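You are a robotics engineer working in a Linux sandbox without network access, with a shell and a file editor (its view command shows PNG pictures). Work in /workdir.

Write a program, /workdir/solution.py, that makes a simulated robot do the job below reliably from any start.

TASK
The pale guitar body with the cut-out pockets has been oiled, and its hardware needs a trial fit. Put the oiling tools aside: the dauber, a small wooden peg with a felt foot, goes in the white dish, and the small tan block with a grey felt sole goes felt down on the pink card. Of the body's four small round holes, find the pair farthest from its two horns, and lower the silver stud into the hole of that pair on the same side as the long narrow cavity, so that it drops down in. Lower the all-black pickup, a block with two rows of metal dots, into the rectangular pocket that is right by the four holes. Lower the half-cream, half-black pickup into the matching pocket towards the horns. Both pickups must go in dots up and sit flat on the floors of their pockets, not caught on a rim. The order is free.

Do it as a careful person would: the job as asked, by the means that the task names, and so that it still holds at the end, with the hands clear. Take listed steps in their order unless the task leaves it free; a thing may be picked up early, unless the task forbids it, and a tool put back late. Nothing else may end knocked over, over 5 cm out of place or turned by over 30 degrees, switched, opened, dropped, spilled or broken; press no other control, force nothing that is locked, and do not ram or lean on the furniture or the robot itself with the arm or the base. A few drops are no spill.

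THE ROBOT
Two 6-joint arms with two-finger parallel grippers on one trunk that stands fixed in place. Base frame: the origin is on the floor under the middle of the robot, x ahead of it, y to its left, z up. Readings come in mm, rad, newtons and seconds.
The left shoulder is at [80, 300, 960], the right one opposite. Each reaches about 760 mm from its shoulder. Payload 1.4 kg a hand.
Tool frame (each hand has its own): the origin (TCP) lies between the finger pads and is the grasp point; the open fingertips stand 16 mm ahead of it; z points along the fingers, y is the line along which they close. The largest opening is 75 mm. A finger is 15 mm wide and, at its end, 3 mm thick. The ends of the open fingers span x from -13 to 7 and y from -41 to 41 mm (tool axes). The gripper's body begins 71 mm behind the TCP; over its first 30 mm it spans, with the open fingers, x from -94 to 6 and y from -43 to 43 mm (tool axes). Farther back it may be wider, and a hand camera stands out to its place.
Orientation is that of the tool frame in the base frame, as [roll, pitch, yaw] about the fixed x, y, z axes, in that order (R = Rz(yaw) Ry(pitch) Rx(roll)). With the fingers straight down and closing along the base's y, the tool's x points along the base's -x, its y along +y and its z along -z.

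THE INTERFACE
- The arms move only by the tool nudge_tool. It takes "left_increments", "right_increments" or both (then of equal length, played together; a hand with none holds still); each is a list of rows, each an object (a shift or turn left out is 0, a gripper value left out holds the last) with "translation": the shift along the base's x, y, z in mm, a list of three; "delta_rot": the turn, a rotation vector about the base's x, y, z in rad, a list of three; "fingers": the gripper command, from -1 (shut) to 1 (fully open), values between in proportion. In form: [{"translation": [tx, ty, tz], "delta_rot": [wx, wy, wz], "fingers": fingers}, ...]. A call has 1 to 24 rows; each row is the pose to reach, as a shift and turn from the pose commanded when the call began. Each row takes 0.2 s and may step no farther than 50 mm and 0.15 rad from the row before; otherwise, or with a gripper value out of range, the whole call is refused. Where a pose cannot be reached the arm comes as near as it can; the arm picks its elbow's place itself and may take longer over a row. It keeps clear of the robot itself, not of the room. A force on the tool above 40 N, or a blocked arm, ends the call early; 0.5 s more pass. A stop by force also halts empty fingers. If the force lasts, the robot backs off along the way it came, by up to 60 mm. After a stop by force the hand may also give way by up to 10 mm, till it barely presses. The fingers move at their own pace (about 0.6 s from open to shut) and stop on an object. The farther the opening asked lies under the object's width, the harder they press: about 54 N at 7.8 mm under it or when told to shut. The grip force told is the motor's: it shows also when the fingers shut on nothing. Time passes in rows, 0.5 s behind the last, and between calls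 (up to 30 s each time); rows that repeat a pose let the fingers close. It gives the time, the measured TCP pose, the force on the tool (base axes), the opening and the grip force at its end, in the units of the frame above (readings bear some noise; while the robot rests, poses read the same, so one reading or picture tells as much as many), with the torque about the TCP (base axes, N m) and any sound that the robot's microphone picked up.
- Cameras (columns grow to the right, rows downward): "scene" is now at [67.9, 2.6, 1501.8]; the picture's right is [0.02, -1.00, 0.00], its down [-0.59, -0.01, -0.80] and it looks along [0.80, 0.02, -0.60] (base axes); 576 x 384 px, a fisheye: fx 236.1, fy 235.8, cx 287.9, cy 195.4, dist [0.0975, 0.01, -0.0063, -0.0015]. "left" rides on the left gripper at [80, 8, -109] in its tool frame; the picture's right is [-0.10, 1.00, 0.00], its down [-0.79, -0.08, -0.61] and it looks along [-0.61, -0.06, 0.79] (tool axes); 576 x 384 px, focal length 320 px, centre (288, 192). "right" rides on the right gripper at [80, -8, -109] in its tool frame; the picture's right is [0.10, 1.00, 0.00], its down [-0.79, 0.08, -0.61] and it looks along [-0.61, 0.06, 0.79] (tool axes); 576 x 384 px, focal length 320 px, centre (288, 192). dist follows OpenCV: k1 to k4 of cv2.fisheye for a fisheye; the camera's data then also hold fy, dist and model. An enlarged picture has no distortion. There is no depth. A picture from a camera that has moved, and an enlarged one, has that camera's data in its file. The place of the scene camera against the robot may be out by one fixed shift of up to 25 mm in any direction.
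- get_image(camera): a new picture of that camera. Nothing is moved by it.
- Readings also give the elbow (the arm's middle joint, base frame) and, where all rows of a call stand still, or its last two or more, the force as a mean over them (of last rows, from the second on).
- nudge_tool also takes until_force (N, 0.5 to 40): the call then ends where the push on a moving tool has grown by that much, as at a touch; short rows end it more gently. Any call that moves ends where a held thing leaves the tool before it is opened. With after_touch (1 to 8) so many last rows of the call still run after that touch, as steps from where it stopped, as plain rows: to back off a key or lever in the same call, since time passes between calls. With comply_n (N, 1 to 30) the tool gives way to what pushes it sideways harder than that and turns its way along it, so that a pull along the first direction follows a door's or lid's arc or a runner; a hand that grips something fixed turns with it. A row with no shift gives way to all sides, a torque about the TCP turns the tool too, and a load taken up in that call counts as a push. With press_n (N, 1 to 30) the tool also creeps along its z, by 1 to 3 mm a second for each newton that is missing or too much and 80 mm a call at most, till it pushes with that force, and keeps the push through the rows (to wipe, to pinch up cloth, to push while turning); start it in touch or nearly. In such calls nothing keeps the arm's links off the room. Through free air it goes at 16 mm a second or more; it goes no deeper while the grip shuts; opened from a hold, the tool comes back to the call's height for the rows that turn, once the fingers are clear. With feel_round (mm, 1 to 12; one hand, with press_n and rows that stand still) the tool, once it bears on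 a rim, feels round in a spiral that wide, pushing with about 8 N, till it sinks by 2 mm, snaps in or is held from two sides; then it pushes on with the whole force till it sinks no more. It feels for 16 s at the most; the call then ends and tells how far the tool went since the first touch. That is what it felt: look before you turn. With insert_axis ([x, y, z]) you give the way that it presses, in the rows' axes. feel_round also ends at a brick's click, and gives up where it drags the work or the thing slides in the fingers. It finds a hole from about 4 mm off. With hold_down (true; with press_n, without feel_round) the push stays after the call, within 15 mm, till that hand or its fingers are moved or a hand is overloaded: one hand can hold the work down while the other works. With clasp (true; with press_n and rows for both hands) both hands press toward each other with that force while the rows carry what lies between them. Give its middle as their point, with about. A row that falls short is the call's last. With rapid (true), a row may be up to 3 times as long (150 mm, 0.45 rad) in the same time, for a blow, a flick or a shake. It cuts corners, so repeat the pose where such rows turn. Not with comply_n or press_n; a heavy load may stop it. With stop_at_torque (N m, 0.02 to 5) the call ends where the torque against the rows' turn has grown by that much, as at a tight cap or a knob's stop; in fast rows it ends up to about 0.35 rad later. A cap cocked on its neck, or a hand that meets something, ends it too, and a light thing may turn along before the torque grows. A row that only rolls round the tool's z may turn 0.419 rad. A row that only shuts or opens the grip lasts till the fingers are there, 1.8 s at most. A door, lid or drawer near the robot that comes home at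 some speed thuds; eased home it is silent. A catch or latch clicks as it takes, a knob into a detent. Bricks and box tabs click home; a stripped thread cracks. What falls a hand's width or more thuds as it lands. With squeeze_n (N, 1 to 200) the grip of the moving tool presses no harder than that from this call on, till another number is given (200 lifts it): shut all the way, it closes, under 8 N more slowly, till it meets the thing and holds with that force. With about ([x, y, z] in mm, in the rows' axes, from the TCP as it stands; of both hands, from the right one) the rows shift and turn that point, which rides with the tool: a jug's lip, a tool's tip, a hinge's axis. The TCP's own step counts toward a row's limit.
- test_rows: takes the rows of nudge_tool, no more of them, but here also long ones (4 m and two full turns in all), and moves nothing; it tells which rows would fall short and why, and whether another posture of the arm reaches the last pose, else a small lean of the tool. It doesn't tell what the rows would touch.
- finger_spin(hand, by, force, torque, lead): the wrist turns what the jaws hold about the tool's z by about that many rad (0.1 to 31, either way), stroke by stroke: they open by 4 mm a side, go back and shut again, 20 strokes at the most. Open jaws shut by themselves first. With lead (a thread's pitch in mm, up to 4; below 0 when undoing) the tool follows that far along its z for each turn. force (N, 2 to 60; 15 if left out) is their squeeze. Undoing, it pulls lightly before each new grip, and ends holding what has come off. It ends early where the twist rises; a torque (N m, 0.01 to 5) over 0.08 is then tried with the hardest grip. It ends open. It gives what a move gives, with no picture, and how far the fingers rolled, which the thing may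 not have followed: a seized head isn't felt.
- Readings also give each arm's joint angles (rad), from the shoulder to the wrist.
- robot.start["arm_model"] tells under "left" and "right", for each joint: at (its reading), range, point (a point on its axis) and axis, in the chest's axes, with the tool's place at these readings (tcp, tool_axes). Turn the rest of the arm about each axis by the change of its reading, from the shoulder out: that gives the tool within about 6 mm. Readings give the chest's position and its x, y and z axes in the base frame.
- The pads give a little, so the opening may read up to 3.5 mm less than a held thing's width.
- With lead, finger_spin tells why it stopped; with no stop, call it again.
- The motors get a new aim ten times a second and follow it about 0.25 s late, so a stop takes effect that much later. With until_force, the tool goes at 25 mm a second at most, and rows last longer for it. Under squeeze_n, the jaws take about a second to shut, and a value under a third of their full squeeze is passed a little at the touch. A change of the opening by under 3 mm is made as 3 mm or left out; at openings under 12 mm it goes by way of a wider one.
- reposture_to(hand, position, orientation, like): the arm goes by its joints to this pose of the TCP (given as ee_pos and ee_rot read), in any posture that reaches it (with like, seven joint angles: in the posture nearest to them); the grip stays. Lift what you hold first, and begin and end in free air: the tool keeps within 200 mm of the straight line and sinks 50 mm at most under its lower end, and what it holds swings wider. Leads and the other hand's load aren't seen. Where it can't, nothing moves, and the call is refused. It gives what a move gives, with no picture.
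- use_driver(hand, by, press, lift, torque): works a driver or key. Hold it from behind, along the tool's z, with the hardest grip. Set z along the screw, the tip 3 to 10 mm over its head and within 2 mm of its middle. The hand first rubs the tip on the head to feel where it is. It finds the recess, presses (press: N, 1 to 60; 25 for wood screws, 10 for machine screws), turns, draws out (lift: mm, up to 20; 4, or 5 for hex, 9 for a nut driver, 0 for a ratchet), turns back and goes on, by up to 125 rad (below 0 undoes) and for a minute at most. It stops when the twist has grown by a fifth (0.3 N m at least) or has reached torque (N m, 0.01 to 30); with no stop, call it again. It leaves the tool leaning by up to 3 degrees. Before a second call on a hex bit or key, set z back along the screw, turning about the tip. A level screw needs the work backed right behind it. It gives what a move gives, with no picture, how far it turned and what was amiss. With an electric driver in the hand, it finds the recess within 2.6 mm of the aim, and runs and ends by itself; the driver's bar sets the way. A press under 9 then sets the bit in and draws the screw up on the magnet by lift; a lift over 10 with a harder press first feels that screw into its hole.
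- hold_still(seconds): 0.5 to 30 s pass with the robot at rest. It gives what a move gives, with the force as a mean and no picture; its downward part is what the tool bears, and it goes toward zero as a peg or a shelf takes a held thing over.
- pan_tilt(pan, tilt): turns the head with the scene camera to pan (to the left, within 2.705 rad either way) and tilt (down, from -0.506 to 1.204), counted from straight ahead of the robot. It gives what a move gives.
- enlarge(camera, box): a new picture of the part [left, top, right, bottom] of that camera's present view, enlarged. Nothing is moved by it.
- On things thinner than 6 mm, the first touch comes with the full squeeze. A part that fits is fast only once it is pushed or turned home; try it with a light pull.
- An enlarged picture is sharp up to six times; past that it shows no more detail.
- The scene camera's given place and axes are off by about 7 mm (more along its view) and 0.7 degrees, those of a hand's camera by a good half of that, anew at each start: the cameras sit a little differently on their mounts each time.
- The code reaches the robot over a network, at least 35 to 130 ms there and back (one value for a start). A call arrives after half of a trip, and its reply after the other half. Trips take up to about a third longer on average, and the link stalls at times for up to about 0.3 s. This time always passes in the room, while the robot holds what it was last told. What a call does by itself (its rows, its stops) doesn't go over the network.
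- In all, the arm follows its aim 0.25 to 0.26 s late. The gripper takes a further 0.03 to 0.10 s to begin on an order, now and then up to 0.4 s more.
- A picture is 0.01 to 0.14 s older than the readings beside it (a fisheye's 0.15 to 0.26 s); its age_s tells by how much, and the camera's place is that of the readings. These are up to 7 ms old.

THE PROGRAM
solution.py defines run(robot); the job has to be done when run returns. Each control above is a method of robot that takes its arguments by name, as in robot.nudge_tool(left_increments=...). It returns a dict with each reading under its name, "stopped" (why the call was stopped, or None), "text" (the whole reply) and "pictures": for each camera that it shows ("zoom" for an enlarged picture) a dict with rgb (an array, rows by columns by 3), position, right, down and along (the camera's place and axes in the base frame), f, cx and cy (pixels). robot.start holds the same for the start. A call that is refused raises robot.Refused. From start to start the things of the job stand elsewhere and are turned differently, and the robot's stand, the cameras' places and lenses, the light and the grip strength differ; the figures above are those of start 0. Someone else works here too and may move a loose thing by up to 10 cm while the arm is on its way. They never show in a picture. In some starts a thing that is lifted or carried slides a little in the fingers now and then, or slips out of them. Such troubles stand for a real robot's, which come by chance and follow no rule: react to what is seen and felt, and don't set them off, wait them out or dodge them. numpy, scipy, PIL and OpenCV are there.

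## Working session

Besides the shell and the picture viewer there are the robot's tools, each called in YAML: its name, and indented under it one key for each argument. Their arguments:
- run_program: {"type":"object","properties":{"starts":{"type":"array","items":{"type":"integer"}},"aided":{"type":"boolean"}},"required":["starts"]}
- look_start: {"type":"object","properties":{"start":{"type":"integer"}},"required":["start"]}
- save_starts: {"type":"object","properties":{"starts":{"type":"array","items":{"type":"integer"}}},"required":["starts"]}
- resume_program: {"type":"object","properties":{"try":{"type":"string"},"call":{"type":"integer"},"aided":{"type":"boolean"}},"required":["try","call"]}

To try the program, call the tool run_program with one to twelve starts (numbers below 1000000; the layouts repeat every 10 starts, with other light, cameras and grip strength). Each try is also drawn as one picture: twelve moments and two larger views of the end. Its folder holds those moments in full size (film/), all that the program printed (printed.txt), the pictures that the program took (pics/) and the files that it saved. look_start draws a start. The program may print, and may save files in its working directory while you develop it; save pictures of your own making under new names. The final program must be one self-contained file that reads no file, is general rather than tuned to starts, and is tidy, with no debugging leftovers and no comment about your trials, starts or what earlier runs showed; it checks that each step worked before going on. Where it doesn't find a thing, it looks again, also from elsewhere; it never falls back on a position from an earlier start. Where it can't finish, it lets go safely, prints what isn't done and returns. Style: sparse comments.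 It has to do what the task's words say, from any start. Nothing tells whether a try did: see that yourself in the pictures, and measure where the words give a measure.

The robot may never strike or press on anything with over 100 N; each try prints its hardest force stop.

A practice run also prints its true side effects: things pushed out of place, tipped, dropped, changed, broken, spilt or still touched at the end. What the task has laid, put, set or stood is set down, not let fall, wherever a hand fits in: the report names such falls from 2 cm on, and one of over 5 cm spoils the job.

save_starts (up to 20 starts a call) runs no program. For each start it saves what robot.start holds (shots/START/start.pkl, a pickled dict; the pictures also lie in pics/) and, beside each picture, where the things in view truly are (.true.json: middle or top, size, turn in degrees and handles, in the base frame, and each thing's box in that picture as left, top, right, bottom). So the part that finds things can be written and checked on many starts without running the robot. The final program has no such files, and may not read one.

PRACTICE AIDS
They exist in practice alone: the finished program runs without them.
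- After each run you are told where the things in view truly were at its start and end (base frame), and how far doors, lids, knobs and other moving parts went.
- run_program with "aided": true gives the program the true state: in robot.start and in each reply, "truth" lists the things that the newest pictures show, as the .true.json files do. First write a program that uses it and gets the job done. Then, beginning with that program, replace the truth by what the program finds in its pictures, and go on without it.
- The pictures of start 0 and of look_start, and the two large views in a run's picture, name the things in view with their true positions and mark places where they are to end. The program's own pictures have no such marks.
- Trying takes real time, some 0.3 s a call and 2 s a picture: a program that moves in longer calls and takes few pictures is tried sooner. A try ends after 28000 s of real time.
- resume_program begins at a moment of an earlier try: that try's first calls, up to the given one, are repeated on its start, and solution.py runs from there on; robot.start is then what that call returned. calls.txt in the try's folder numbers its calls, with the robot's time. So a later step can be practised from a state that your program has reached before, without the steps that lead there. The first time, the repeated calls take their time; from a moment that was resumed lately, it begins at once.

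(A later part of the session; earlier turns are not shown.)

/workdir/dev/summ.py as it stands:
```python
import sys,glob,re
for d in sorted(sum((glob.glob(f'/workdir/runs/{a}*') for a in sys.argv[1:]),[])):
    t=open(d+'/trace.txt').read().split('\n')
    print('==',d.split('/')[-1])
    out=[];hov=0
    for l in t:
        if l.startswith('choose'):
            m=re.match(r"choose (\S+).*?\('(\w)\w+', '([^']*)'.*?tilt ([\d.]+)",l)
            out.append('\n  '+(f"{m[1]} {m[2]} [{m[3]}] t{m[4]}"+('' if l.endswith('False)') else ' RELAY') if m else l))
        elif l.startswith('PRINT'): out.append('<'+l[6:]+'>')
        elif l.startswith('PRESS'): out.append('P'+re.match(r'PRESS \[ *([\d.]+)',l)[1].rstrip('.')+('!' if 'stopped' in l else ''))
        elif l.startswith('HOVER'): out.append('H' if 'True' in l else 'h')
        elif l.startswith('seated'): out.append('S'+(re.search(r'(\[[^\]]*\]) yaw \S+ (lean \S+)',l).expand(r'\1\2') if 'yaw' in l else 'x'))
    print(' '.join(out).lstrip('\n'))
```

run_program:
  starts: [40,41,43,44,46,47,48,49,50,51,53,54]

```text
start 40: the program ran to its end; ended at 637 s after 479 calls; force stops 0; side effects: none; picture: runs/039_start40/film.png
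truly, at the start (base frame, mm): bridge stud middle [600.0, -250.0, 918.0], turned -90.0 degrees; lower tailpiece hole top [572.0, 28.0, 916.0], turned -15.0 degrees; felt oil dauber middle [614.0, -163.0, 943.0], turned -90.0 degrees; white oil dish middle [670.0, -356.0, 918.0], turned 178.0 degrees; felt waxing block middle [580.0, 140.0, 958.0], turned -90.0 degrees; build card middle [491.0, 444.0, 901.0], turned -108.0 degrees; black pickup middle [562.0, 267.0, 910.0], turned 22.0 degrees; bridge pickup pocket top [613.0, -55.0, 924.0], turned -90.0 degrees; cream striped pickup middle [510.0, -270.0, 910.0], turned -90.0 degrees; neck pickup pocket top [614.0, -153.0, 924.0], turned -90.0 degrees; tool drawer middle [650.0, 370.0, 740.0], slid to 0.0 (shut 0.0, open 360.0); hardware drawer middle [650.0, -410.0, 740.0], slid to 0.0 (shut 0.0, open 360.0); drilled stud holder middle [755.0, -400.0, 911.0], turned -108.0 degrees; guitar body middle [619.0, -56.0, 921.0], turned -90.0 degrees; clamp drawer middle [650.0, -20.0, 740.0], slid to 0.0 (shut 0.0, open 360.0)
truly, at the end (base frame, mm): bridge stud middle [572.0, 28.0, 935.0], turned -62.0 degrees; lower tailpiece hole top [572.0, 28.0, 916.0], turned -15.0 degrees; felt oil dauber middle [672.0, -356.0, 936.0], turned -109.0 degrees; white oil dish middle [670.0, -356.0, 918.0], turned 178.0 degrees; felt waxing block middle [493.0, 443.0, 918.0], turned -108.0 degrees; build card middle [492.0, 444.0, 901.0], turned -108.0 degrees; black pickup middle [615.0, -56.0, 934.0], turned -90.0 degrees; bridge pickup pocket top [613.0, -55.0, 924.0], turned -90.0 degrees; cream striped pickup middle [616.0, -159.0, 934.0], turned -85.0 degrees; neck pickup pocket top [614.0, -153.0, 924.0], turned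 -90.0 degrees
truly, parts that move: tool drawer slides from 0 (shut) to 360 (open) mm: 0 at the start, 0 to 0 on the way, 0 at the end; hardware drawer slides from 0 (shut) to 360 (open) mm: 0 at the start, 0 to 0 on the way, 0 at the end; clamp drawer slides from 0 (shut) to 360 (open) mm: 0 at the start, 0 to 0 on the way, 0 at the end; maple board middle fret slides from 0 (shut) to 2 (open) mm: 0 at the start, 0 to 0 on the way, 0 at the end; rosewood board middle fret slides from 0 (shut) to 2 (open) mm: 0 at the start, 0 to 0 on the way, 0 at the end; bench scale tare button slides from 0 (shut) to 2 (open) mm: -0 at the start, -0 to -0 on the way, -0 at the end
the cream and black pickup is not where it was
Everything is in place.

start 41: the program ran to its end; ended at 585 s after 435 calls; force stops 0; side effects: none; picture: runs/039_start41/film.png
truly, at the start (base frame, mm): bridge stud middle [550.0, -250.0, 918.0], turned -90.0 degrees; lower tailpiece hole top [522.0, 28.0, 916.0], turned -15.0 degrees; felt oil dauber middle [564.0, -163.0, 943.0], turned -90.0 degrees; felt waxing block middle [530.0, 140.0, 958.0], turned -90.0 degrees; build card middle [460.0, 447.0, 901.0], turned 138.0 degrees; black pickup middle [567.0, 328.0, 910.0], turned -121.0 degrees; bridge pickup pocket top [563.0, -55.0, 924.0], turned -90.0 degrees; cream striped pickup middle [460.0, -270.0, 910.0], turned -90.0 degrees; neck pickup pocket top [564.0, -153.0, 924.0], turned -90.0 degrees; tool drawer middle [600.0, 370.0, 740.0], slid to 0.0 (shut 0.0, open 360.0); hardware drawer middle [600.0, -410.0, 740.0], slid to 0.0 (shut 0.0, open 360.0); guitar body middle [569.0, -56.0, 921.0], turned -90.0 degrees; drilled stud holder middle [705.0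, -400.0, 911.0], turned -108.0 degrees; clamp drawer middle [600.0, -20.0, 740.0], slid to 0.0 (shut 0.0, open 360.0)
truly, at the end (base frame, mm): bridge stud middle [522.0, 28.0, 934.0], turned -60.0 degrees; lower tailpiece hole top [522.0, 28.0, 916.0], turned -15.0 degrees; felt oil dauber middle [505.0, -419.0, 936.0], turned -120.0 degrees; white oil dish middle [501.0, -419.0, 918.0], turned 48.0 degrees; felt waxing block middle [462.0, 446.0, 918.0], turned -42.0 degrees; build card middle [460.0, 447.0, 901.0], turned 138.0 degrees; black pickup middle [562.0, -56.0, 934.0], turned -88.0 degrees; bridge pickup pocket top [563.0, -55.0, 924.0], turned -90.0 degrees; cream striped pickup middle [566.0, -153.0, 934.0], turned -89.0 degrees; neck pickup pocket top [564.0, -153.0, 924.0], turned -90.0 degrees
truly, parts that move: tool drawer slides from 0 (shut) to 360 (open) mm: 0 at the start, 0 to 0 on the way, 0 at the end; hardware drawer slides from 0 (shut) to 360 (open) mm: 0 at the start, 0 to 0 on the way, 0 at the end; clamp drawer slides from 0 (shut) to 360 (open) mm: 0 at the start, 0 to 0 on the way, 0 at the end; maple board middle fret slides from 0 (shut) to 2 (open) mm: 0 at the start, 0 to 0 on the way, 0 at the end; rosewood board middle fret slides from 0 (shut) to 2 (open) mm: 0 at the start, 0 to 0 on the way, 0 at the end; bench scale tare button slides from 0 (shut) to 2 (open) mm: -0 at the start, -0 to -0 on the way, -0 at the end
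the fingers do not get round the dauber
the fingers do not get round the dauber
Everything is in place.

start 43: the program ran to its end; ended at 524 s after 359 calls; force stops 0; side effects: none; picture: runs/039_start43/film.png
truly, at the start (base frame, mm): bridge stud middle [600.0, -200.0, 918.0], turned -90.0 degrees; lower tailpiece hole top [572.0, 78.0, 916.0], turned -15.0 degrees; felt oil dauber middle [614.0, -113.0, 943.0], turned -90.0 degrees; white oil dish middle [636.0, -332.0, 918.0], turned 49.0 degrees; felt waxing block middle [580.0, 190.0, 958.0], turned -90.0 degrees; build card middle [488.0, 367.0, 901.0], turned -72.0 degrees; black pickup middle [597.0, 404.0, 910.0], turned 96.0 degrees; bridge pickup pocket top [613.0, -5.0, 924.0], turned -90.0 degrees; cream striped pickup middle [510.0, -220.0, 910.0], turned -90.0 degrees; neck pickup pocket top [614.0, -103.0, 924.0], turned -90.0 degrees; hardware drawer middle [650.0, -360.0, 740.0], slid to 0.0 (shut 0.0, open 360.0); tool drawer middle [650.0, 420.0, 740.0], slid to 0.0 (shut 0.0, open 360.0); guitar body middle [619.0, -6.0, 921.0], turned -90.0 degrees; drilled stud holder middle [755.0, -350.0, 911.0], turned -108.0 degrees; clamp drawer middle [650.0, 30.0, 740.0], slid to 0.0 (shut 0.0, open 360.0)
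truly, at the end (base frame, mm): bridge stud middle [572.0, 78.0, 935.0], turned -64.0 degrees; lower tailpiece hole top [572.0, 78.0, 916.0], turned -15.0 degrees; felt oil dauber middle [640.0, -328.0, 936.0], turned -112.0 degrees; white oil dish middle [636.0, -332.0, 918.0], turned 49.0 degrees; felt waxing block middle [491.0, 369.0, 918.0], turned -72.0 degrees; build card middle [489.0, 367.0, 901.0], turned -72.0 degrees; black pickup middle [614.0, -6.0, 934.0], turned 91.0 degrees; bridge pickup pocket top [613.0, -5.0, 924.0], turned -90.0 degrees; cream striped pickup middle [614.0, -104.0, 934.0], turned -88.0 degrees; neck pickup pocket top [614.0, -103.0, 924.0], turned -90.0 degrees
truly, parts that move: hardware drawer slides from 0 (shut) to 360 (open) mm: 0 at the start, 0 to 0 on the way, 0 at the end; tool drawer slides from 0 (shut) to 360 (open) mm: 0 at the start, 0 to 0 on the way, 0 at the end; clamp drawer slides from 0 (shut) to 360 (open) mm: 0 at the start, 0 to 0 on the way, 0 at the end; maple board middle fret slides from 0 (shut) to 2 (open) mm: 0 at the start, 0 to 0 on the way, 0 at the end; rosewood board middle fret slides from 0 (shut) to 2 (open) mm: 0 at the start, 0 to 0 on the way, 0 at the end; bench scale tare button slides from 0 (shut) to 2 (open) mm: -0 at the start, -0 to -0 on the way, -0 at the end
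the fingers do not get round the stud
Everything is in place.

start 44: the program ran to its end; ended at 552 s after 529 calls; force stops 0; side effects: none; picture: runs/039_start44/film.png
truly, at the start (base frame, mm): lower tailpiece hole top [572.0, 78.0, 916.0], turned -15.0 degrees; felt oil dauber middle [614.0, -113.0, 943.0], turned -90.0 degrees; felt waxing block middle [580.0, 190.0, 958.0], turned -90.0 degrees; build card middle [502.0, 415.0, 901.0], turned 172.0 degrees; black pickup middle [593.0, 260.0, 910.0], turned 95.0 degrees; bridge pickup pocket top [613.0, -5.0, 924.0], turned -90.0 degrees; cream striped pickup middle [510.0, -220.0, 910.0], turned -90.0 degrees; neck pickup pocket top [614.0, -103.0, 924.0], turned -90.0 degrees; hardware drawer middle [650.0, -360.0, 740.0], slid to 0.0 (shut 0.0, open 360.0); tool drawer middle [650.0, 420.0, 740.0], slid to 0.0 (shut 0.0, open 360.0); guitar body middle [619.0, -6.0, 921.0], turned -90.0 degrees; drilled stud holder middle [755.0, -350.0, 911.0], turned -108.0 degrees; clamp drawer middle [650.0, 30.0, 740.0], slid to 0.0 (shut 0.0, open 360.0)
truly, at the end (base frame, mm): bridge stud middle [571.0, 78.0, 934.0], turned -64.0 degrees; lower tailpiece hole top [571.0, 79.0, 916.0], turned -15.0 degrees; felt oil dauber middle [603.0, -399.0, 936.0], turned -119.0 degrees; white oil dish middle [599.0, -400.0, 918.0], turned 128.0 degrees; felt waxing block middle [502.0, 414.0, 918.0], turned -7.0 degrees; build card middle [503.0, 416.0, 901.0], turned 173.0 degrees; black pickup middle [595.0, 259.0, 910.0], turned 98.0 degrees; bridge pickup pocket top [612.0, -5.0, 924.0], turned -90.0 degrees; cream striped pickup middle [615.0, -107.0, 934.0], turned -89.0 degrees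; neck pickup pocket top [613.0, -102.0, 924.0], turned -90.0 degrees
truly, parts that move: hardware drawer slides from 0 (shut) to 360 (open) mm: 0 at the start, 0 to 0 on the way, 0 at the end; tool drawer slides from 0 (shut) to 360 (open) mm: 0 at the start, 0 to 0 on the way, 0 at the end; clamp drawer slides from 0 (shut) to 360 (open) mm: 0 at the start, 0 to 0 on the way, 0 at the end; maple board middle fret slides from 0 (shut) to 2 (open) mm: 0 at the start, 0 to 0 on the way, 0 at the end; bench scale tare button slides from 0 (shut) to 2 (open) mm: -0 at the start, -0 to -0 on the way, -0 at the end
the guitar body is not where it was
no arm can bring the black pickup to its place
no arm can bring the black pickup to its place
no arm can bring the black pickup to its place
no arm can bring the black pickup to its place
no arm can bring the black pickup to its place
no arm can bring the black pickup to its place
no arm can bring the black pickup to its place
Not in place: black pickup

start 46: the program ran to its end; ended at 597 s after 409 calls; force stops 0; side effects: none; picture: runs/039_start46/film.png
truly, at the start (base frame, mm): bridge stud middle [600.0, -300.0, 918.0], turned -90.0 degrees; lower tailpiece hole top [572.0, -22.0, 916.0], turned -15.0 degrees; felt oil dauber middle [614.0, -213.0, 943.0], turned -90.0 degrees; felt waxing block middle [580.0, 90.0, 958.0], turned -90.0 degrees; build card middle [633.0, 349.0, 901.0], turned 88.0 degrees; black pickup middle [686.0, 230.0, 910.0], turned -19.0 degrees; bridge pickup pocket top [613.0, -105.0, 924.0], turned -90.0 degrees; cream striped pickup middle [510.0, -320.0, 910.0], turned -90.0 degrees; neck pickup pocket top [614.0, -203.0, 924.0], turned -90.0 degrees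; tool drawer middle [650.0, 320.0, 740.0], slid to 0.0 (shut 0.0, open 360.0); hardware drawer middle [650.0, -460.0, 740.0], slid to 0.0 (shut 0.0, open 360.0); guitar body middle [619.0, -106.0, 921.0], turned -90.0 degrees; clamp drawer middle [650.0, -70.0, 740.0], slid to 0.0 (shut 0.0, open 360.0); drilled stud holder middle [755.0, -450.0, 911.0], turned -108.0 degrees; wooden mallet middle [762.0, 455.0, 930.0], turned 88.0 degrees
truly, at the end (base frame, mm): lower tailpiece hole top [572.0, -22.0, 916.0], turned -15.0 degrees; felt oil dauber middle [640.0, -383.0, 936.0], turned -107.0 degrees; white oil dish middle [636.0, -383.0, 918.0], turned -77.0 degrees; felt waxing block middle [635.0, 348.0, 918.0], turned -92.0 degrees; build card middle [633.0, 349.0, 901.0], turned 88.0 degrees; black pickup middle [613.0, -105.0, 934.0], turned -88.0 degrees; bridge pickup pocket top [613.0, -105.0, 924.0], turned -90.0 degrees; cream striped pickup middle [616.0, -204.0, 934.0], turned -89.0 degrees; neck pickup pocket top [614.0, -203.0, 924.0], turned -90.0 degrees
truly, parts that move: tool drawer slides from 0 (shut) to 360 (open) mm: 0 at the start, 0 to 0 on the way, 0 at the end; hardware drawer slides from 0 (shut) to 360 (open) mm: 0 at the start, 0 to 0 on the way, 0 at the end; clamp drawer slides from 0 (shut) to 360 (open) mm: 0 at the start, 0 to 0 on the way, 0 at the end; rosewood board middle fret slides from 0 (shut) to 2 (open) mm: 0 at the start, 0 to 0 on the way, 0 at the end; bench scale tare button slides from 0 (shut) to 2 (open) mm: -0 at the start, -0 to -0 on the way, -0 at the end
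no arm can bring the cream and black pickup to its place
Everything is in place.

start 47: the program ran to its end; ended at 484 s after 332 calls; force stops 0; side effects: none; picture: runs/039_start47/film.png
truly, at the start (base frame, mm): lower tailpiece hole top [522.0, 28.0, 916.0], turned -15.0 degrees; felt oil dauber middle [564.0, -163.0, 943.0], turned -90.0 degrees; felt waxing block middle [530.0, 140.0, 958.0], turned -90.0 degrees; build card middle [482.0, 449.0, 901.0], turned 67.0 degrees; black pickup middle [612.0, 243.0, 910.0], turned 103.0 degrees; bridge pickup pocket top [563.0, -55.0, 924.0], turned -90.0 degrees; cream striped pickup middle [460.0, -270.0, 910.0], turned -90.0 degrees; neck pickup pocket top [564.0, -153.0, 924.0], turned -90.0 degrees; tool drawer middle [600.0, 370.0, 740.0], slid to 0.0 (shut 0.0, open 360.0); hardware drawer middle [600.0, -410.0, 740.0], slid to 0.0 (shut 0.0, open 360.0); guitar body middle [569.0, -56.0, 921.0], turned -90.0 degrees; drilled stud holder middle [705.0, -400.0, 911.0], turned -108.0 degrees; clamp drawer middle [600.0, -20.0, 740.0], slid to 0.0 (shut 0.0, open 360.0)
truly, at the end (base frame, mm): bridge stud middle [522.0, 28.0, 934.0], turned -61.0 degrees; lower tailpiece hole top [522.0, 28.0, 916.0], turned -15.0 degrees; felt oil dauber middle [499.0, -394.0, 936.0], turned -116.0 degrees; white oil dish middle [497.0, -395.0, 918.0], turned -118.0 degrees; felt waxing block middle [482.0, 448.0, 918.0], turned -113.0 degrees; build card middle [482.0, 449.0, 901.0], turned 67.0 degrees; black pickup middle [562.0, -52.0, 934.0], turned 92.0 degrees; bridge pickup pocket top [563.0, -55.0, 924.0], turned -90.0 degrees; cream striped pickup middle [568.0, -154.0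, 934.0], turned -89.0 degrees; neck pickup pocket top [564.0, -153.0, 924.0], turned -90.0 degrees
truly, parts that move: tool drawer slides from 0 (shut) to 360 (open) mm: 0 at the start, 0 to 0 on the way, 0 at the end; hardware drawer slides from 0 (shut) to 360 (open) mm: 0 at the start, 0 to 0 on the way, 0 at the end; clamp drawer slides from 0 (shut) to 360 (open) mm: 0 at the start, 0 to 0 on the way, 0 at the end; maple board middle fret slides from 0 (shut) to 2 (open) mm: 0 at the start, 0 to 0 on the way, 0 at the end; bench scale tare button slides from 0 (shut) to 2 (open) mm: -0 at the start, -0 to -0 on the way, -0 at the end
Everything is in place.

start 48: the program ran to its end; ended at 995 s after 653 calls; force stops 0; side effects: guitar body was pushed out of place; picture: runs/039_start48/film.png
truly, at the start (base frame, mm): lower tailpiece hole top [522.0, 78.0, 916.0], turned -15.0 degrees; felt oil dauber middle [564.0, -113.0, 943.0], turned -90.0 degrees; white oil dish middle [584.0, -450.0, 918.0], turned 3.0 degrees; felt waxing block middle [530.0, 190.0, 958.0], turned -90.0 degrees; build card middle [447.0, 302.0, 901.0], turned 76.0 degrees; black pickup middle [559.0, 351.0, 910.0], turned 31.0 degrees; bridge pickup pocket top [563.0, -5.0, 924.0], turned -90.0 degrees; cream striped pickup middle [460.0, -220.0, 910.0], turned -90.0 degrees; neck pickup pocket top [564.0, -103.0, 924.0], turned -90.0 degrees; hardware drawer middle [600.0, -360.0, 740.0], slid to 0.0 (shut 0.0, open 360.0); tool drawer middle [600.0, 420.0, 740.0], slid to 0.0 (shut 0.0, open 360.0); guitar body middle [569.0, -6.0, 921.0], turned -90.0 degrees; drilled stud holder middle [705.0, -350.0, 911.0], turned -108.0 degrees; clamp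 drawer middle [600.0, 30.0, 740.0], slid to 0.0 (shut 0.0, open 360.0)
truly, at the end (base frame, mm): lower tailpiece hole top [522.0, -38.0, 916.0], turned -24.0 degrees; felt oil dauber middle [587.0, -450.0, 936.0], turned -123.0 degrees; white oil dish middle [584.0, -450.0, 918.0], turned 3.0 degrees; felt waxing block middle [447.0, 302.0, 918.0], turned -104.0 degrees; build card middle [447.0, 302.0, 901.0], turned 76.0 degrees; black pickup middle [558.0, 347.0, 910.0], turned 30.0 degrees; bridge pickup pocket top [550.0, -127.0, 924.0], turned -98.0 degrees; cream striped pickup middle [542.0, -223.0, 934.0], turned -97.0 degrees; neck pickup pocket top [538.0, -223.0, 924.0], turned -98.0 degrees; wooden mallet middle [712.0, 555.0, 930.0], turned 88.0 degrees
truly, parts that move: hardware drawer slides from 0 (shut) to 360 (open) mm: 0 at the start, 0 to 0 on the way, 0 at the end; tool drawer slides from 0 (shut) to 360 (open) mm: 0 at the start, 0 to 0 on the way, 0 at the end; clamp drawer slides from 0 (shut) to 360 (open) mm: 0 at the start, 0 to 0 on the way, 0 at the end; maple board middle fret slides from 0 (shut) to 2 (open) mm: 0 at the start, 0 to 0 on the way, 0 at the end; rosewood board middle fret slides from 0 (shut) to 2 (open) mm: 0 at the start, 0 to 0 on the way, 0 at the end; bench scale tare button slides from 0 (shut) to 2 (open) mm: -0 at the start, -0 to -0 on the way, -0 at the end
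the cream and black pickup is not where it was
the guitar body is not where it was
the guitar body is not where it was
the guitar body is not where it was
the guitar body is not where it was
the guitar body is not where it was
no arm can bring the black pickup to its place
no arm can bring the black pickup to its place
no arm can bring the black pickup to its place
Not in place: black pickup

start 49: the program ran to its end; ended at 422 s after 360 calls; force stops 0; side effects: none; picture: runs/039_start49/film.png
truly, at the start (base frame, mm): lower tailpiece hole top [522.0, 28.0, 916.0], turned -15.0 degrees; felt oil dauber middle [564.0, -163.0, 943.0], turned -90.0 degrees; white oil dish middle [547.0, -370.0, 918.0], turned -52.0 degrees; felt waxing block middle [530.0, 140.0, 958.0], turned -90.0 degrees; build card middle [447.0, 485.0, 901.0], turned -134.0 degrees; black pickup middle [469.0, 287.0, 910.0], turned -159.0 degrees; bridge pickup pocket top [563.0, -55.0, 924.0], turned -90.0 degrees; cream striped pickup middle [460.0, -270.0, 910.0], turned -90.0 degrees; neck pickup pocket top [564.0, -153.0, 924.0], turned -90.0 degrees; tool drawer middle [600.0, 370.0, 740.0], slid to 0.0 (shut 0.0, open 360.0); hardware drawer middle [600.0, -410.0, 740.0], slid to 0.0 (shut 0.0, open 360.0); guitar body middle [569.0, -56.0, 921.0], turned -90.0 degrees; drilled stud holder middle [705.0, -400.0, 911.0], turned -108.0 degrees; clamp drawer middle [600.0, -20.0, 740.0], slid to 0.0 (shut 0.0, open 360.0)
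truly, at the end (base frame, mm): bridge stud middle [522.0, 28.0, 934.0], turned -63.0 degrees; lower tailpiece hole top [522.0, 28.0, 916.0], turned -15.0 degrees; felt oil dauber middle [548.0, -371.0, 936.0], turned -114.0 degrees; white oil dish middle [547.0, -370.0, 918.0], turned -52.0 degrees; felt waxing block middle [447.0, 483.0, 918.0], turned -134.0 degrees; build card middle [447.0, 485.0, 901.0], turned -134.0 degrees; black pickup middle [563.0, -57.0, 934.0], turned 91.0 degrees; bridge pickup pocket top [563.0, -55.0, 924.0], turned -90.0 degrees; cream striped pickup middle [566.0, -154.0, 934.0], turned -88.0 degrees; neck pickup pocket top [564.0, -153.0, 924.0], turned -90.0 degrees
truly, parts that move: tool drawer slides from 0 (shut) to 360 (open) mm: 0 at the start, 0 to 0 on the way, 0 at the end; hardware drawer slides from 0 (shut) to 360 (open) mm: 0 at the start, 0 to 0 on the way, 0 at the end; clamp drawer slides from 0 (shut) to 360 (open) mm: 0 at the start, 0 to 0 on the way, 0 at the end; maple board middle fret slides from 0 (shut) to 2 (open) mm: 0 at the start, 0 to 0 on the way, 0 at the end; rosewood board middle fret slides from 0 (shut) to 2 (open) mm: 0 at the start, 0 to 0 on the way, 0 at the end; bench scale tare button slides from 0 (shut) to 2 (open) mm: -0 at the start, -0 to -0 on the way, -0 at the end
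the felt block is not where it was
Everything is in place.

start 50: the program ran to its end; ended at 541 s after 363 calls; force stops 0; side effects: none; picture: runs/039_start50/film.png
truly, at the start (base frame, mm): bridge stud middle [600.0, -250.0, 918.0], turned -90.0 degrees; lower tailpiece hole top [572.0, 28.0, 916.0], turned -15.0 degrees; felt oil dauber middle [614.0, -163.0, 943.0], turned -90.0 degrees; white oil dish middle [670.0, -356.0, 918.0], turned 178.0 degrees; felt waxing block middle [580.0, 140.0, 958.0], turned -90.0 degrees; build card middle [491.0, 444.0, 901.0], turned -108.0 degrees; black pickup middle [562.0, 267.0, 910.0], turned 22.0 degrees; bridge pickup pocket top [613.0, -55.0, 924.0], turned -90.0 degrees; cream striped pickup middle [510.0, -270.0, 910.0], turned -90.0 degrees; neck pickup pocket top [614.0, -153.0, 924.0], turned -90.0 degrees; tool drawer middle [650.0, 370.0, 740.0], slid to 0.0 (shut 0.0, open 360.0); hardware drawer middle [650.0, -410.0, 740.0], slid to 0.0 (shut 0.0, open 360.0); drilled stud holder middle [755.0, -400.0, 911.0], turned -108.0 degrees; guitar body middle [619.0, -56.0, 921.0], turned -90.0 degrees; clamp drawer middle [650.0, -20.0, 740.0], slid to 0.0 (shut 0.0, open 360.0)
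truly, at the end (base frame, mm): bridge stud middle [572.0, 28.0, 934.0], turned -63.0 degrees; lower tailpiece hole top [572.0, 28.0, 916.0], turned -15.0 degrees; felt oil dauber middle [671.0, -357.0, 936.0], turned -108.0 degrees; white oil dish middle [670.0, -356.0, 918.0], turned 178.0 degrees; felt waxing block middle [494.0, 443.0, 918.0], turned -108.0 degrees; build card middle [491.0, 444.0, 901.0], turned -108.0 degrees; black pickup middle [614.0, -57.0, 934.0], turned -89.0 degrees; bridge pickup pocket top [613.0, -55.0, 924.0], turned -90.0 degrees; cream striped pickup middle [619.0, -154.0, 934.0], turned -88.0 degrees; neck pickup pocket top [614.0, -153.0, 924.0], turned -90.0 degrees
truly, parts that move: tool drawer slides from 0 (shut) to 360 (open) mm: 0 at the start, 0 to 0 on the way, 0 at the end; hardware drawer slides from 0 (shut) to 360 (open) mm: 0 at the start, 0 to 0 on the way, 0 at the end; clamp drawer slides from 0 (shut) to 360 (open) mm: 0 at the start, 0 to 0 on the way, 0 at the end; maple board middle fret slides from 0 (shut) to 2 (open) mm: 0 at the start, 0 to 0 on the way, 0 at the end; rosewood board middle fret slides from 0 (shut) to 2 (open) mm: 0 at the start, 0 to 0 on the way, 0 at the end; bench scale tare button slides from 0 (shut) to 2 (open) mm: -0 at the start, -0 to -0 on the way, -0 at the end
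Everything is in place.

start 51: the program did not end by itself; ended at 135 s after 107 calls; force stops 0; side effects: none; picture: runs/039_start51/film.png
truly, at the start (base frame, mm): bridge stud middle [550.0, -250.0, 918.0], turned -90.0 degrees; lower tailpiece hole top [522.0, 28.0, 916.0], turned -15.0 degrees; felt oil dauber middle [564.0, -163.0, 943.0], turned -90.0 degrees; felt waxing block middle [530.0, 140.0, 958.0], turned -90.0 degrees; build card middle [460.0, 447.0, 901.0], turned 138.0 degrees; black pickup middle [567.0, 328.0, 910.0], turned -121.0 degrees; bridge pickup pocket top [563.0, -55.0, 924.0], turned -90.0 degrees; cream striped pickup middle [460.0, -270.0, 910.0], turned -90.0 degrees; neck pickup pocket top [564.0, -153.0, 924.0], turned -90.0 degrees; tool drawer middle [600.0, 370.0, 740.0], slid to 0.0 (shut 0.0, open 360.0); hardware drawer middle [600.0, -410.0, 740.0], slid to 0.0 (shut 0.0, open 360.0); guitar body middle [569.0, -56.0, 921.0], turned -90.0 degrees; drilled stud holder middle [705.0, -400.0, 911.0], turned -108.0 degrees; clamp drawer middle [600.0, -20.0, 740.0], slid to 0.0 (shut 0.0, open 360.0)
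truly, at the end (base frame, mm): bridge stud middle [550.0, -250.0, 918.0], turned -90.0 degrees; lower tailpiece hole top [522.0, 28.0, 916.0], turned -15.0 degrees; felt oil dauber middle [504.0, -420.0, 936.0], turned -119.0 degrees; white oil dish middle [501.0, -419.0, 918.0], turned 48.0 degrees; felt waxing block middle [460.0, 447.0, 918.0], turned -42.0 degrees; build card middle [460.0, 447.0, 901.0], turned 138.0 degrees; black pickup middle [567.0, 328.0, 910.0], turned -121.0 degrees; bridge pickup pocket top [563.0, -55.0, 924.0], turned -90.0 degrees; cream striped pickup middle [460.0, -270.0, 910.0], turned -90.0 degrees; neck pickup pocket top [564.0, -153.0, 924.0], turned -90.0 degrees
truly, parts that move: tool drawer slides from 0 (shut) to 360 (open) mm: 0 at the start, 0 to 0 on the way, 0 at the end; hardware drawer slides from 0 (shut) to 360 (open) mm: 0 at the start, 0 to 0 on the way, 0 at the end; clamp drawer slides from 0 (shut) to 360 (open) mm: 0 at the start, 0 to 0 on the way, 0 at the end; maple board middle fret slides from 0 (shut) to 2 (open) mm: 0 at the start, 0 to 0 on the way, 0 at the end; rosewood board middle fret slides from 0 (shut) to 2 (open) mm: 0 at the start, 0 to 0 on the way, 0 at the end; bench scale tare button slides from 0 (shut) to 2 (open) mm: -0 at the start, -0 to -0 on the way, -0 at the end

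start 53: the program ran to its end; ended at 598 s after 401 calls; force stops 0; side effects: none; picture: runs/039_start53/film.png
truly, at the start (base frame, mm): bridge stud middle [600.0, -200.0, 918.0], turned -90.0 degrees; lower tailpiece hole top [572.0, 78.0, 916.0], turned -15.0 degrees; felt oil dauber middle [614.0, -113.0, 943.0], turned -90.0 degrees; white oil dish middle [636.0, -332.0, 918.0], turned 49.0 degrees; felt waxing block middle [580.0, 190.0, 958.0], turned -90.0 degrees; build card middle [488.0, 367.0, 901.0], turned -72.0 degrees; bridge pickup pocket top [613.0, -5.0, 924.0], turned -90.0 degrees; cream striped pickup middle [510.0, -220.0, 910.0], turned -90.0 degrees; neck pickup pocket top [614.0, -103.0, 924.0], turned -90.0 degrees; hardware drawer middle [650.0, -360.0, 740.0], slid to 0.0 (shut 0.0, open 360.0); tool drawer middle [650.0, 420.0, 740.0], slid to 0.0 (shut 0.0, open 360.0); guitar body middle [619.0, -6.0, 921.0], turned -90.0 degrees; drilled stud holder middle [755.0, -350.0, 911.0], turned -108.0 degrees; clamp drawer middle [650.0, 30.0, 740.0], slid to 0.0 (shut 0.0, open 360.0)
truly, at the end (base frame, mm): bridge stud middle [572.0, 78.0, 934.0], turned -64.0 degrees; lower tailpiece hole top [572.0, 78.0, 916.0], turned -15.0 degrees; felt oil dauber middle [638.0, -333.0, 936.0], turned -112.0 degrees; white oil dish middle [636.0, -332.0, 918.0], turned 49.0 degrees; felt waxing block middle [489.0, 366.0, 918.0], turned -72.0 degrees; build card middle [490.0, 367.0, 901.0], turned -72.0 degrees; black pickup middle [614.0, -6.0, 934.0], turned 93.0 degrees; bridge pickup pocket top [613.0, -5.0, 924.0], turned -90.0 degrees; cream striped pickup middle [615.0, -106.0, 934.0], turned -90.0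 degrees; neck pickup pocket top [614.0, -103.0, 924.0], turned -90.0 degrees
truly, parts that move: hardware drawer slides from 0 (shut) to 360 (open) mm: 0 at the start, 0 to 0 on the way, 0 at the end; tool drawer slides from 0 (shut) to 360 (open) mm: 0 at the start, 0 to 0 on the way, 0 at the end; clamp drawer slides from 0 (shut) to 360 (open) mm: 0 at the start, 0 to 0 on the way, 0 at the end; maple board middle fret slides from 0 (shut) to 2 (open) mm: 0 at the start, 0 to 0 on the way, 0 at the end; rosewood board middle fret slides from 0 (shut) to 2 (open) mm: 0 at the start, 0 to 0 on the way, 0 at the end; bench scale tare button slides from 0 (shut) to 2 (open) mm: -0 at the start, -0 to -0 on the way, -0 at the end
the felt block is not where it was
the right arm was stopped: stopped in row 4 (right hand): the held thing left the tool; the commanded pose is now the measured one
the cream and black pickup slipped out of the fingers
the fingers do not get round the stud
Everything is in place.

start 54: the program ran to its end; ended at 481 s after 331 calls; force stops 0; side effects: none; picture: runs/039_start54/film.png
truly, at the start (base frame, mm): lower tailpiece hole top [572.0, 78.0, 916.0], turned -15.0 degrees; felt oil dauber middle [614.0, -113.0, 943.0], turned -90.0 degrees; felt waxing block middle [580.0, 190.0, 958.0], turned -90.0 degrees; build card middle [502.0, 415.0, 901.0], turned 172.0 degrees; black pickup middle [593.0, 260.0, 910.0], turned 95.0 degrees; bridge pickup pocket top [613.0, -5.0, 924.0], turned -90.0 degrees; cream striped pickup middle [510.0, -220.0, 910.0], turned -90.0 degrees; neck pickup pocket top [614.0, -103.0, 924.0], turned -90.0 degrees; hardware drawer middle [650.0, -360.0, 740.0], slid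 to 0.0 (shut 0.0, open 360.0); tool drawer middle [650.0, 420.0, 740.0], slid to 0.0 (shut 0.0, open 360.0); guitar body middle [619.0, -6.0, 921.0], turned -90.0 degrees; drilled stud holder middle [755.0, -350.0, 911.0], turned -108.0 degrees; clamp drawer middle [650.0, 30.0, 740.0], slid to 0.0 (shut 0.0, open 360.0)
truly, at the end (base frame, mm): bridge stud middle [572.0, 78.0, 934.0], turned -64.0 degrees; lower tailpiece hole top [572.0, 78.0, 916.0], turned -15.0 degrees; felt oil dauber middle [604.0, -401.0, 936.0], turned -113.0 degrees; white oil dish middle [599.0, -400.0, 918.0], turned 128.0 degrees; felt waxing block middle [503.0, 414.0, 918.0], turned -7.0 degrees; build card middle [502.0, 416.0, 901.0], turned 172.0 degrees; black pickup middle [613.0, -6.0, 934.0], turned 91.0 degrees; bridge pickup pocket top [613.0, -5.0, 924.0], turned -90.0 degrees; cream striped pickup middle [616.0, -107.0, 934.0], turned -89.0 degrees; neck pickup pocket top [614.0, -103.0, 924.0], turned -90.0 degrees
truly, parts that move: hardware drawer slides from 0 (shut) to 360 (open) mm: 0 at the start, 0 to 0 on the way, 0 at the end; tool drawer slides from 0 (shut) to 360 (open) mm: 0 at the start, 0 to 0 on the way, 0 at the end; clamp drawer slides from 0 (shut) to 360 (open) mm: 0 at the start, 0 to 0 on the way, 0 at the end; maple board middle fret slides from 0 (shut) to 2 (open) mm: 0 at the start, 0 to 0 on the way, 0 at the end; bench scale tare button slides from 0 (shut) to 2 (open) mm: -0 at the start, -0 to -0 on the way, -0 at the end
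Everything is in place.
```

```bash
cd /workdir; python3 dev/summ.py 039 | cut -c1-330; ls runs/039_start51 | grep -v -E "fit_|snap_"; tail -5 runs/039_start51/printed.txt; tail -4 runs/039_start51/calls.txt | cut -c1-200; tail -5 runs/039_start51/trace.txt | cut -c1-200
```

```text
== 039_start40
  dauber r [0.2 0.2] t47.5 
  felt l [0.1 0.2] t37.5 
  cream r [0.1 0.1] t42.5 <the cream and black pickup is not where it was> 
  cream r [0.5 0.4] t42.5 H S[  -5.3 -101.7  -16.7]lean 0.6 
  black l [0.7 0.7] t45.0 RELAY 
  black r [0.5 0.3] t50.0 H S[ -3.    0.8 -18.3]lean 0.6 
  stud r [0.2 0.2] t50.0 H P8 H P8 H P8 H P8 H P8 P11 
  stud l [0.1 0.0] t42.5 P10 P12 P12 P13 S[-46.2  83.9 -24.5]lean 1.6 <Everything is in place.>
== 039_start41
  dauber r [0.0 0.0] t30.0 <the fingers do not get round the dauber> 
  dauber r [0.3 0.3] t30.0 <the fingers do not get round the dauber> 
  dauber r [0.6 0.6] t30.0 
  felt l [0.0 0.1] t30.0 
  cream r [0.0 0.0] t30.0 H S[ -5.6 -96.2 -16.7]lean 0.7 
  black l [0.7 1.9] t52.5 H H S[ -6.3   0.8 -17.6]lean 0.8 
  stud r [0.1 0.1] t40.0 H P8 P11 
  stud l [0.0 0.0] t37.5 P10 P12 P12 S[-46.8  85.6 -25. ]lean 0.3 <Everything is in place.>
== 039_start43
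  dauber r [0.1 0.1] t45.0 
  felt l [0.0 0.0] t32.5 
  cream r [0.2 0.2] t47.5 H S[ -7.3 -97.  -17.4]lean 1.5 
  black l [0.4 0.5] t55.0 H S[ -4.2   0.8 -17.6]lean 0.2 
  stud r [0.4 0.6] t55.0 H P8! P11! 
  stud l [0.0 0.0] t37.5 <the fingers do not get round the stud> 
  stud l [0.0 0.0] t37.5 P10 P12 P12 S[-45.5  84.4 -24.7]lean 0.6 <Everything is in place.>
== 039_start44
  dauber r [0.1 0.1] t42.5 
  felt l [0.0 0.6] t37.5 
  cream r [0.1 0.1] t42.5 H S[  -5.3 -100.3  -17. ]lean 1.7 
  black l [0.7 3.2] t52.5 H h <the guitar body is not where it was> 
  choose black pickup no arm can bring the black pickup to its place <no arm can bring the black pickup to its place> 
  choose black pickup no arm can bring the black pickup to its place <no arm can bring the black pickup to its place> 
  choose black pickup no arm can bring the black pickup to its place <no arm can bring the black pickup to its place> 
  choose black pickup no arm can bring the black pickup to its place <no arm can bring the black pickup to its place> 
  choose black pickup no arm can bring the black pickup to its place <no arm can bring the black pickup to its place> 
  choose black pickup no arm can bring the black pickup to its place <no arm can bring the black pickup to its place> 
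  choose black pickup no arm can bring the black pickup to its place <no arm can bring the black pickup to its place> 
  stud r [0.3 0.3] t52.5 H P8 H P8 P11 
  stud l [0.1 0.0] t42.5 P10 P12 P12 P13 P13 P14 S[-46.2  85.  -23.2]lean 0.3 
  stud l [0.4 0.0] t40.0 P10 P12 S[-47.1  84.5 -25.2]lean 0.2 <Not in place: black pickup>
== 039_start46
  dauber r [0.1 0.1] t40.0 
  felt l [0.1 0.1] t40.0 
  cream r [0.0 0.0] t35.0 H S[ -6.4 -97.3 -16.5]lean 0.7 
  black l [0.7 0.7] t47.5 RELAY 
  black r [0.3 0.1] t42.5 H S[ -5.5   2.4 -17.9]lean 0.9 
  choose cream and black pickup no arm can bring the cream and black pickup to its place <no arm can bring the cream and black pickup to its place> 
  stud r [0.1 0.1] t42.5 H P8 H P8 P11 
  stud r [0.1 0.0] t42.5 P10 P12 P12 S[-46.   85.  -24.7]lean 0.2 <Everything is in place.>
== 039_start47
  dauber r [0.0 0.0] t35.0 
  felt l [0.0 0.2] t30.0 
  cream r [0.0 0.0] t35.0 H S[ -4.2 -97.7 -16.5]lean 0.7 
  black l [0.7 0.9] t55.0 H S[ -6.8   5.1 -17.2]lean 1.0 
  stud r [0.1 0.1] t45.0 H P8 P11 
  stud l [0.0 0.0] t35.0 P10 P12 P12 P13 S[-47.   84.9 -24.7]lean 0.3 <Everything is in place.>
== 039_start48
  dauber r [0.0 0.0] t35.0 
  felt l [0.0 0.0] t30.0 
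  cream r [0.0 0.1] t35.0 <the cream and black pickup is not where it was> 
  cream r [0.3 0.4] t35.0 H S[ -5.8 -98.4 -16.6]lean 0.7 
  black l [0.7 0.3] t47.5 h <the guitar body is not where it was> 
  black l [1.1 0.7] t50.0 h <the guitar body is not where it was> 
  black l [1.4 1.0] t52.5 h <the guitar body is not where it was> 
  black l [2.0 1.6] t52.5 h <the guitar body is not where it was> 
  black l [2.3 3.5] t52.5 h <the guitar body is not where it was> 
  choose black pickup no arm can bring the black pickup to its place <no arm can bring the black pickup to its place> 
  choose black pickup no arm can bring the black pickup to its place <no arm can bring the black pickup to its place> 
  choose black pickup no arm can bring the black pickup to its place <no arm can bring the black pickup to its place> 
  stud r [0.0 0.0] t32.5 H P8 H P8 H P8 H P8 H P8 H P8 P11 
  stud r [0.0 0.0] t32.5 P10 P12 P12 P13 P13 S[-46.8  84.6 -24.9]lean 0.4 <Not in place: black pickup>
== 039_start49
  dauber r [0.0 0.0] t30.0 
  felt l [0.0 0.6] t30.0 <the felt block is not where it was> 
  felt l [0.4 0.9] t32.5 
  cream r [0.0 0.0] t30.0 H S[ -5.3 -97.1 -16.5]lean 0.7 
  black l [0.6 0.6] t40.0 RELAY 
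  black r [0.2 0.1] t37.5 H S[ -5.5   0.1 -18. ]lean 0.2 
  stud r [0.1 0.1] t40.0 H P8 P11 
  stud l [0.0 0.0] t35.0 P10 P12 S[-47.3  85.6 -24.6]lean 0.3 <Everything is in place.>
== 039_start50
  dauber r [0.2 0.3] t47.5 
  felt l [0.1 0.2] t37.5 
  cream r [0.1 0.1] t42.5 H S[ -3.  -96.2 -17.1]lean 1.6 
  black l [0.7 0.7] t45.0 RELAY 
  black r [0.4 0.3] t50.0 H S[ -5.1  -0.4 -17.4]lean 0.7 
  stud r [0.2 0.2] t50.0 H P8 P11! 
  stud l [0.1 0.0] t42.5 P10 P12 P12 S[-47.1  84.8 -25.2]lean 0.7 <Everything is in place.>
== 039_start51
  dauber r [0.0 0.0] t30.0 
  felt l [0.0 0.1] t30.0
== 039_start53
  dauber r [0.1 0.1] t45.0 
  felt l [0.0 0.0] t32.5 <the felt block is not where it was> 
  felt l [0.4 0.3] t30.0 
  cream r [0.2 0.2] t47.5 <the right arm was stopped: stopped in row 4 (right hand): the held thing left the tool; the commanded pose is now the measured one> <the cream and black pickup slipped out of the fingers> 
  cream r [0.5 0.5] t47.5 H S[ -5.9 -99.2 -17.1]lean 0.8 
  black l [0.6 0.7] t52.5 H S[ -5.4   0.8 -17.4]lean 1.0 
  stud r [0.4 0.6] t55.0 H P8! P11! 
  stud l [0.0 0.0] t37.5 <the fingers do not get round the stud> 
  stud l [0.0 0.0] t37.5 P10 P12 P12 S[-47.1  85.3 -25. ]lean 0.2 <Everything is in place.>
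== 039_start54
  dauber r [0.1 0.1] t42.5 
  felt l [0.1 0.6] t37.5 
  cream r [0.1 0.1] t42.5 H S[ -5.1 -99.2 -17.1]lean 1.6 
  black l [1.0 2.0] t55.0 H S[ -4.2   0.6 -18.3]lean 1.2 
  stud r [0.3 0.3] t52.5 H P8 P11! 
  stud l [0.1 0.0] t42.5 P10 P12 S[-46.8  85.2 -25.1]lean 0.3 <Everything is in place.>
calls.txt
film
film.png
looks.pkl
pics
printed.txt
solution.py
trace.txt
104 134.7 s enlarge
105 134.9 s enlarge
106 135.1 s enlarge
107 135.3 s enlarge
survey #33 share 1.00 hits 1315 moved(cam) [ 0. -0.  0.] [-0. -0. -0.] [595.6 -60.  942. ] 
inspect dauber #34 share 0.93 hits 100 moved(cam) [ 0.  -0.1  0.1] [-0.  0. -0.] [ -69.3 -363.3  -38.5] yaw -29.7 lean 0.0
inspect felt block #35 share 1.00 hits 177 moved(cam) [-1.2 -0.7  0.7] [-0.  -0.1 -0.1] [-101.7  506.9  -40. ] yaw 137.4 lean 0.0
inspect cream and black pickup #36 share 0.97 hits 297 moved(cam) [ 0. -0.  0.] [-0. -0. -0.] [-111.4 -212.2  -42. ] yaw -0.6 lean 0.0
inspect black pickup #37 share 0.84 hits 234 moved(cam) [-0. -0.  0.] [-0. -0. -0.] [  2.7 385.  -42. ] yaw 147.9 lean 0.0
```

```bash
cd /workdir; cat runs/039_start51/printed.txt | head; wc runs/039_start51/printed.txt; ls -la --time-style=full-iso runs/039_start51 | tail -22; ls -la --time-style=full-iso runs/039_start51/pics | tail -5; ls -ld --time-style=full-iso runs/039*; nproc; free -g; df -h /workdir /tmp; du -sh runs
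```

```text
0 0 0 runs/039_start51/printed.txt
-rw-r--r--  1 agent agent  121746 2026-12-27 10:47:10.642626131 +0000 fit_033_survey.jpg
-rw-r--r--  1 agent agent    2105 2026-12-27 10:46:48.609464770 +0000 looks.pkl
drwxr-xr-x  2 agent agent    4096 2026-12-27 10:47:17.784210393 +0000 pics
-rw-r--r--  1 agent agent       0 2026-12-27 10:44:27.069257665 +0000 printed.txt
-rw-r--r--  1 agent agent  579261 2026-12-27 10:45:07.567431675 +0000 snap_009.pkl
-rw-r--r--  1 agent agent  619849 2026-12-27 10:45:18.097015236 +0000 snap_010.pkl
-rw-r--r--  1 agent agent  615155 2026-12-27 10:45:32.851921513 +0000 snap_011.pkl
-rw-r--r--  1 agent agent  574319 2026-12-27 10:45:33.580812810 +0000 snap_012.pkl
-rw-r--r--  1 agent agent  582239 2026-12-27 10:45:36.360132656 +0000 snap_013.pkl
-rw-r--r--  1 agent agent  584416 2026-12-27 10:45:38.805045003 +0000 snap_014.pkl
-rw-r--r--  1 agent agent  577926 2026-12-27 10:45:54.651740516 +0000 snap_015.pkl
-rw-r--r--  1 agent agent  886521 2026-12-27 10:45:54.790304569 +0000 snap_016.pkl
-rw-r--r--  1 agent agent  602696 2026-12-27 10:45:55.611700257 +0000 snap_017.pkl
-rw-r--r--  1 agent agent  555671 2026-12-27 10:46:30.795404537 +0000 snap_026.pkl
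-rw-r--r--  1 agent agent  473565 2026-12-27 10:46:31.410424586 +0000 snap_027.pkl
-rw-r--r--  1 agent agent  480707 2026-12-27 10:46:34.377252057 +0000 snap_028.pkl
-rw-r--r--  1 agent agent  488439 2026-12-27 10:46:36.577215864 +0000 snap_029.pkl
-rw-r--r--  1 agent agent  494793 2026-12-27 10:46:48.011697903 +0000 snap_030.pkl
-rw-r--r--  1 agent agent  760547 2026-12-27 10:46:48.251592363 +0000 snap_031.pkl
-rw-r--r--  1 agent agent  533569 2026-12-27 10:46:49.995697814 +0000 snap_032.pkl
-rw-r--r--  1 agent agent   76451 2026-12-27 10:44:26.779711212 +0000 solution.py
-rw-r--r--  1 agent agent   12530 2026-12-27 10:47:15.855696653 +0000 trace.txt
-rw-r--r-- 1 agent agent 361549 1970-01-01 00:00:00.000000000 +0000 124_zoom.png
-rw-r--r-- 1 agent agent    190 1970-01-01 00:00:00.000000000 +0000 125_zoom.json
-rw-r--r-- 1 agent agent 371645 1970-01-01 00:00:00.000000000 +0000 125_zoom.png
-rw-r--r-- 1 agent agent    191 1970-01-01 00:00:00.000000000 +0000 126_zoom.json
-rw-r--r-- 1 agent agent 372026 1970-01-01 00:00:00.000000000 +0000 126_zoom.png
drwxr-xr-x 4 agent agent 12288 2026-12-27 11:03:20.567653329 +0000 runs/039_start40
drwxr-xr-x 4 agent agent 12288 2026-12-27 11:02:14.459656298 +0000 runs/039_start41
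drwxr-xr-x 4 agent agent 12288 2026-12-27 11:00:12.223661787 +0000 runs/039_start43
drwxr-xr-x 4 agent agent 12288 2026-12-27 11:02:35.327655361 +0000 runs/039_start44
drwxr-xr-x 4 agent agent 12288 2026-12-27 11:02:15.003656273 +0000 runs/039_start46
drwxr-xr-x 4 agent agent 12288 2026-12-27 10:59:50.147662779 +0000 runs/039_start47
drwxr-xr-x 4 agent agent 16384 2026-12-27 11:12:26.619628806 +0000 runs/039_start48
drwxr-xr-x 4 agent agent 12288 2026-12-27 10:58:49.695665493 +0000 runs/039_start49
drwxr-xr-x 4 agent agent 12288 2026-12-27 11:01:10.635659164 +0000 runs/039_start50
drwxr-xr-x 4 agent agent  4096 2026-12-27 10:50:29.471687958 +0000 runs/039_start51
drwxr-xr-x 4 agent agent 12288 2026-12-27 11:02:06.575656652 +0000 runs/039_start53
drwxr-xr-x 4 agent agent 12288 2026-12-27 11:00:09.891661892 +0000 runs/039_start54
2
               total        used        free      shared  buff/cache   available
Mem:               3           0           3           0           0           3
Swap:              0           0           0
Filesystem      Size  Used Avail Use% Mounted on
/dev/vda        252G  9.8G   72G  13% /
/dev/vda        252G  9.8G   72G  13% /
7.7G	runs
```

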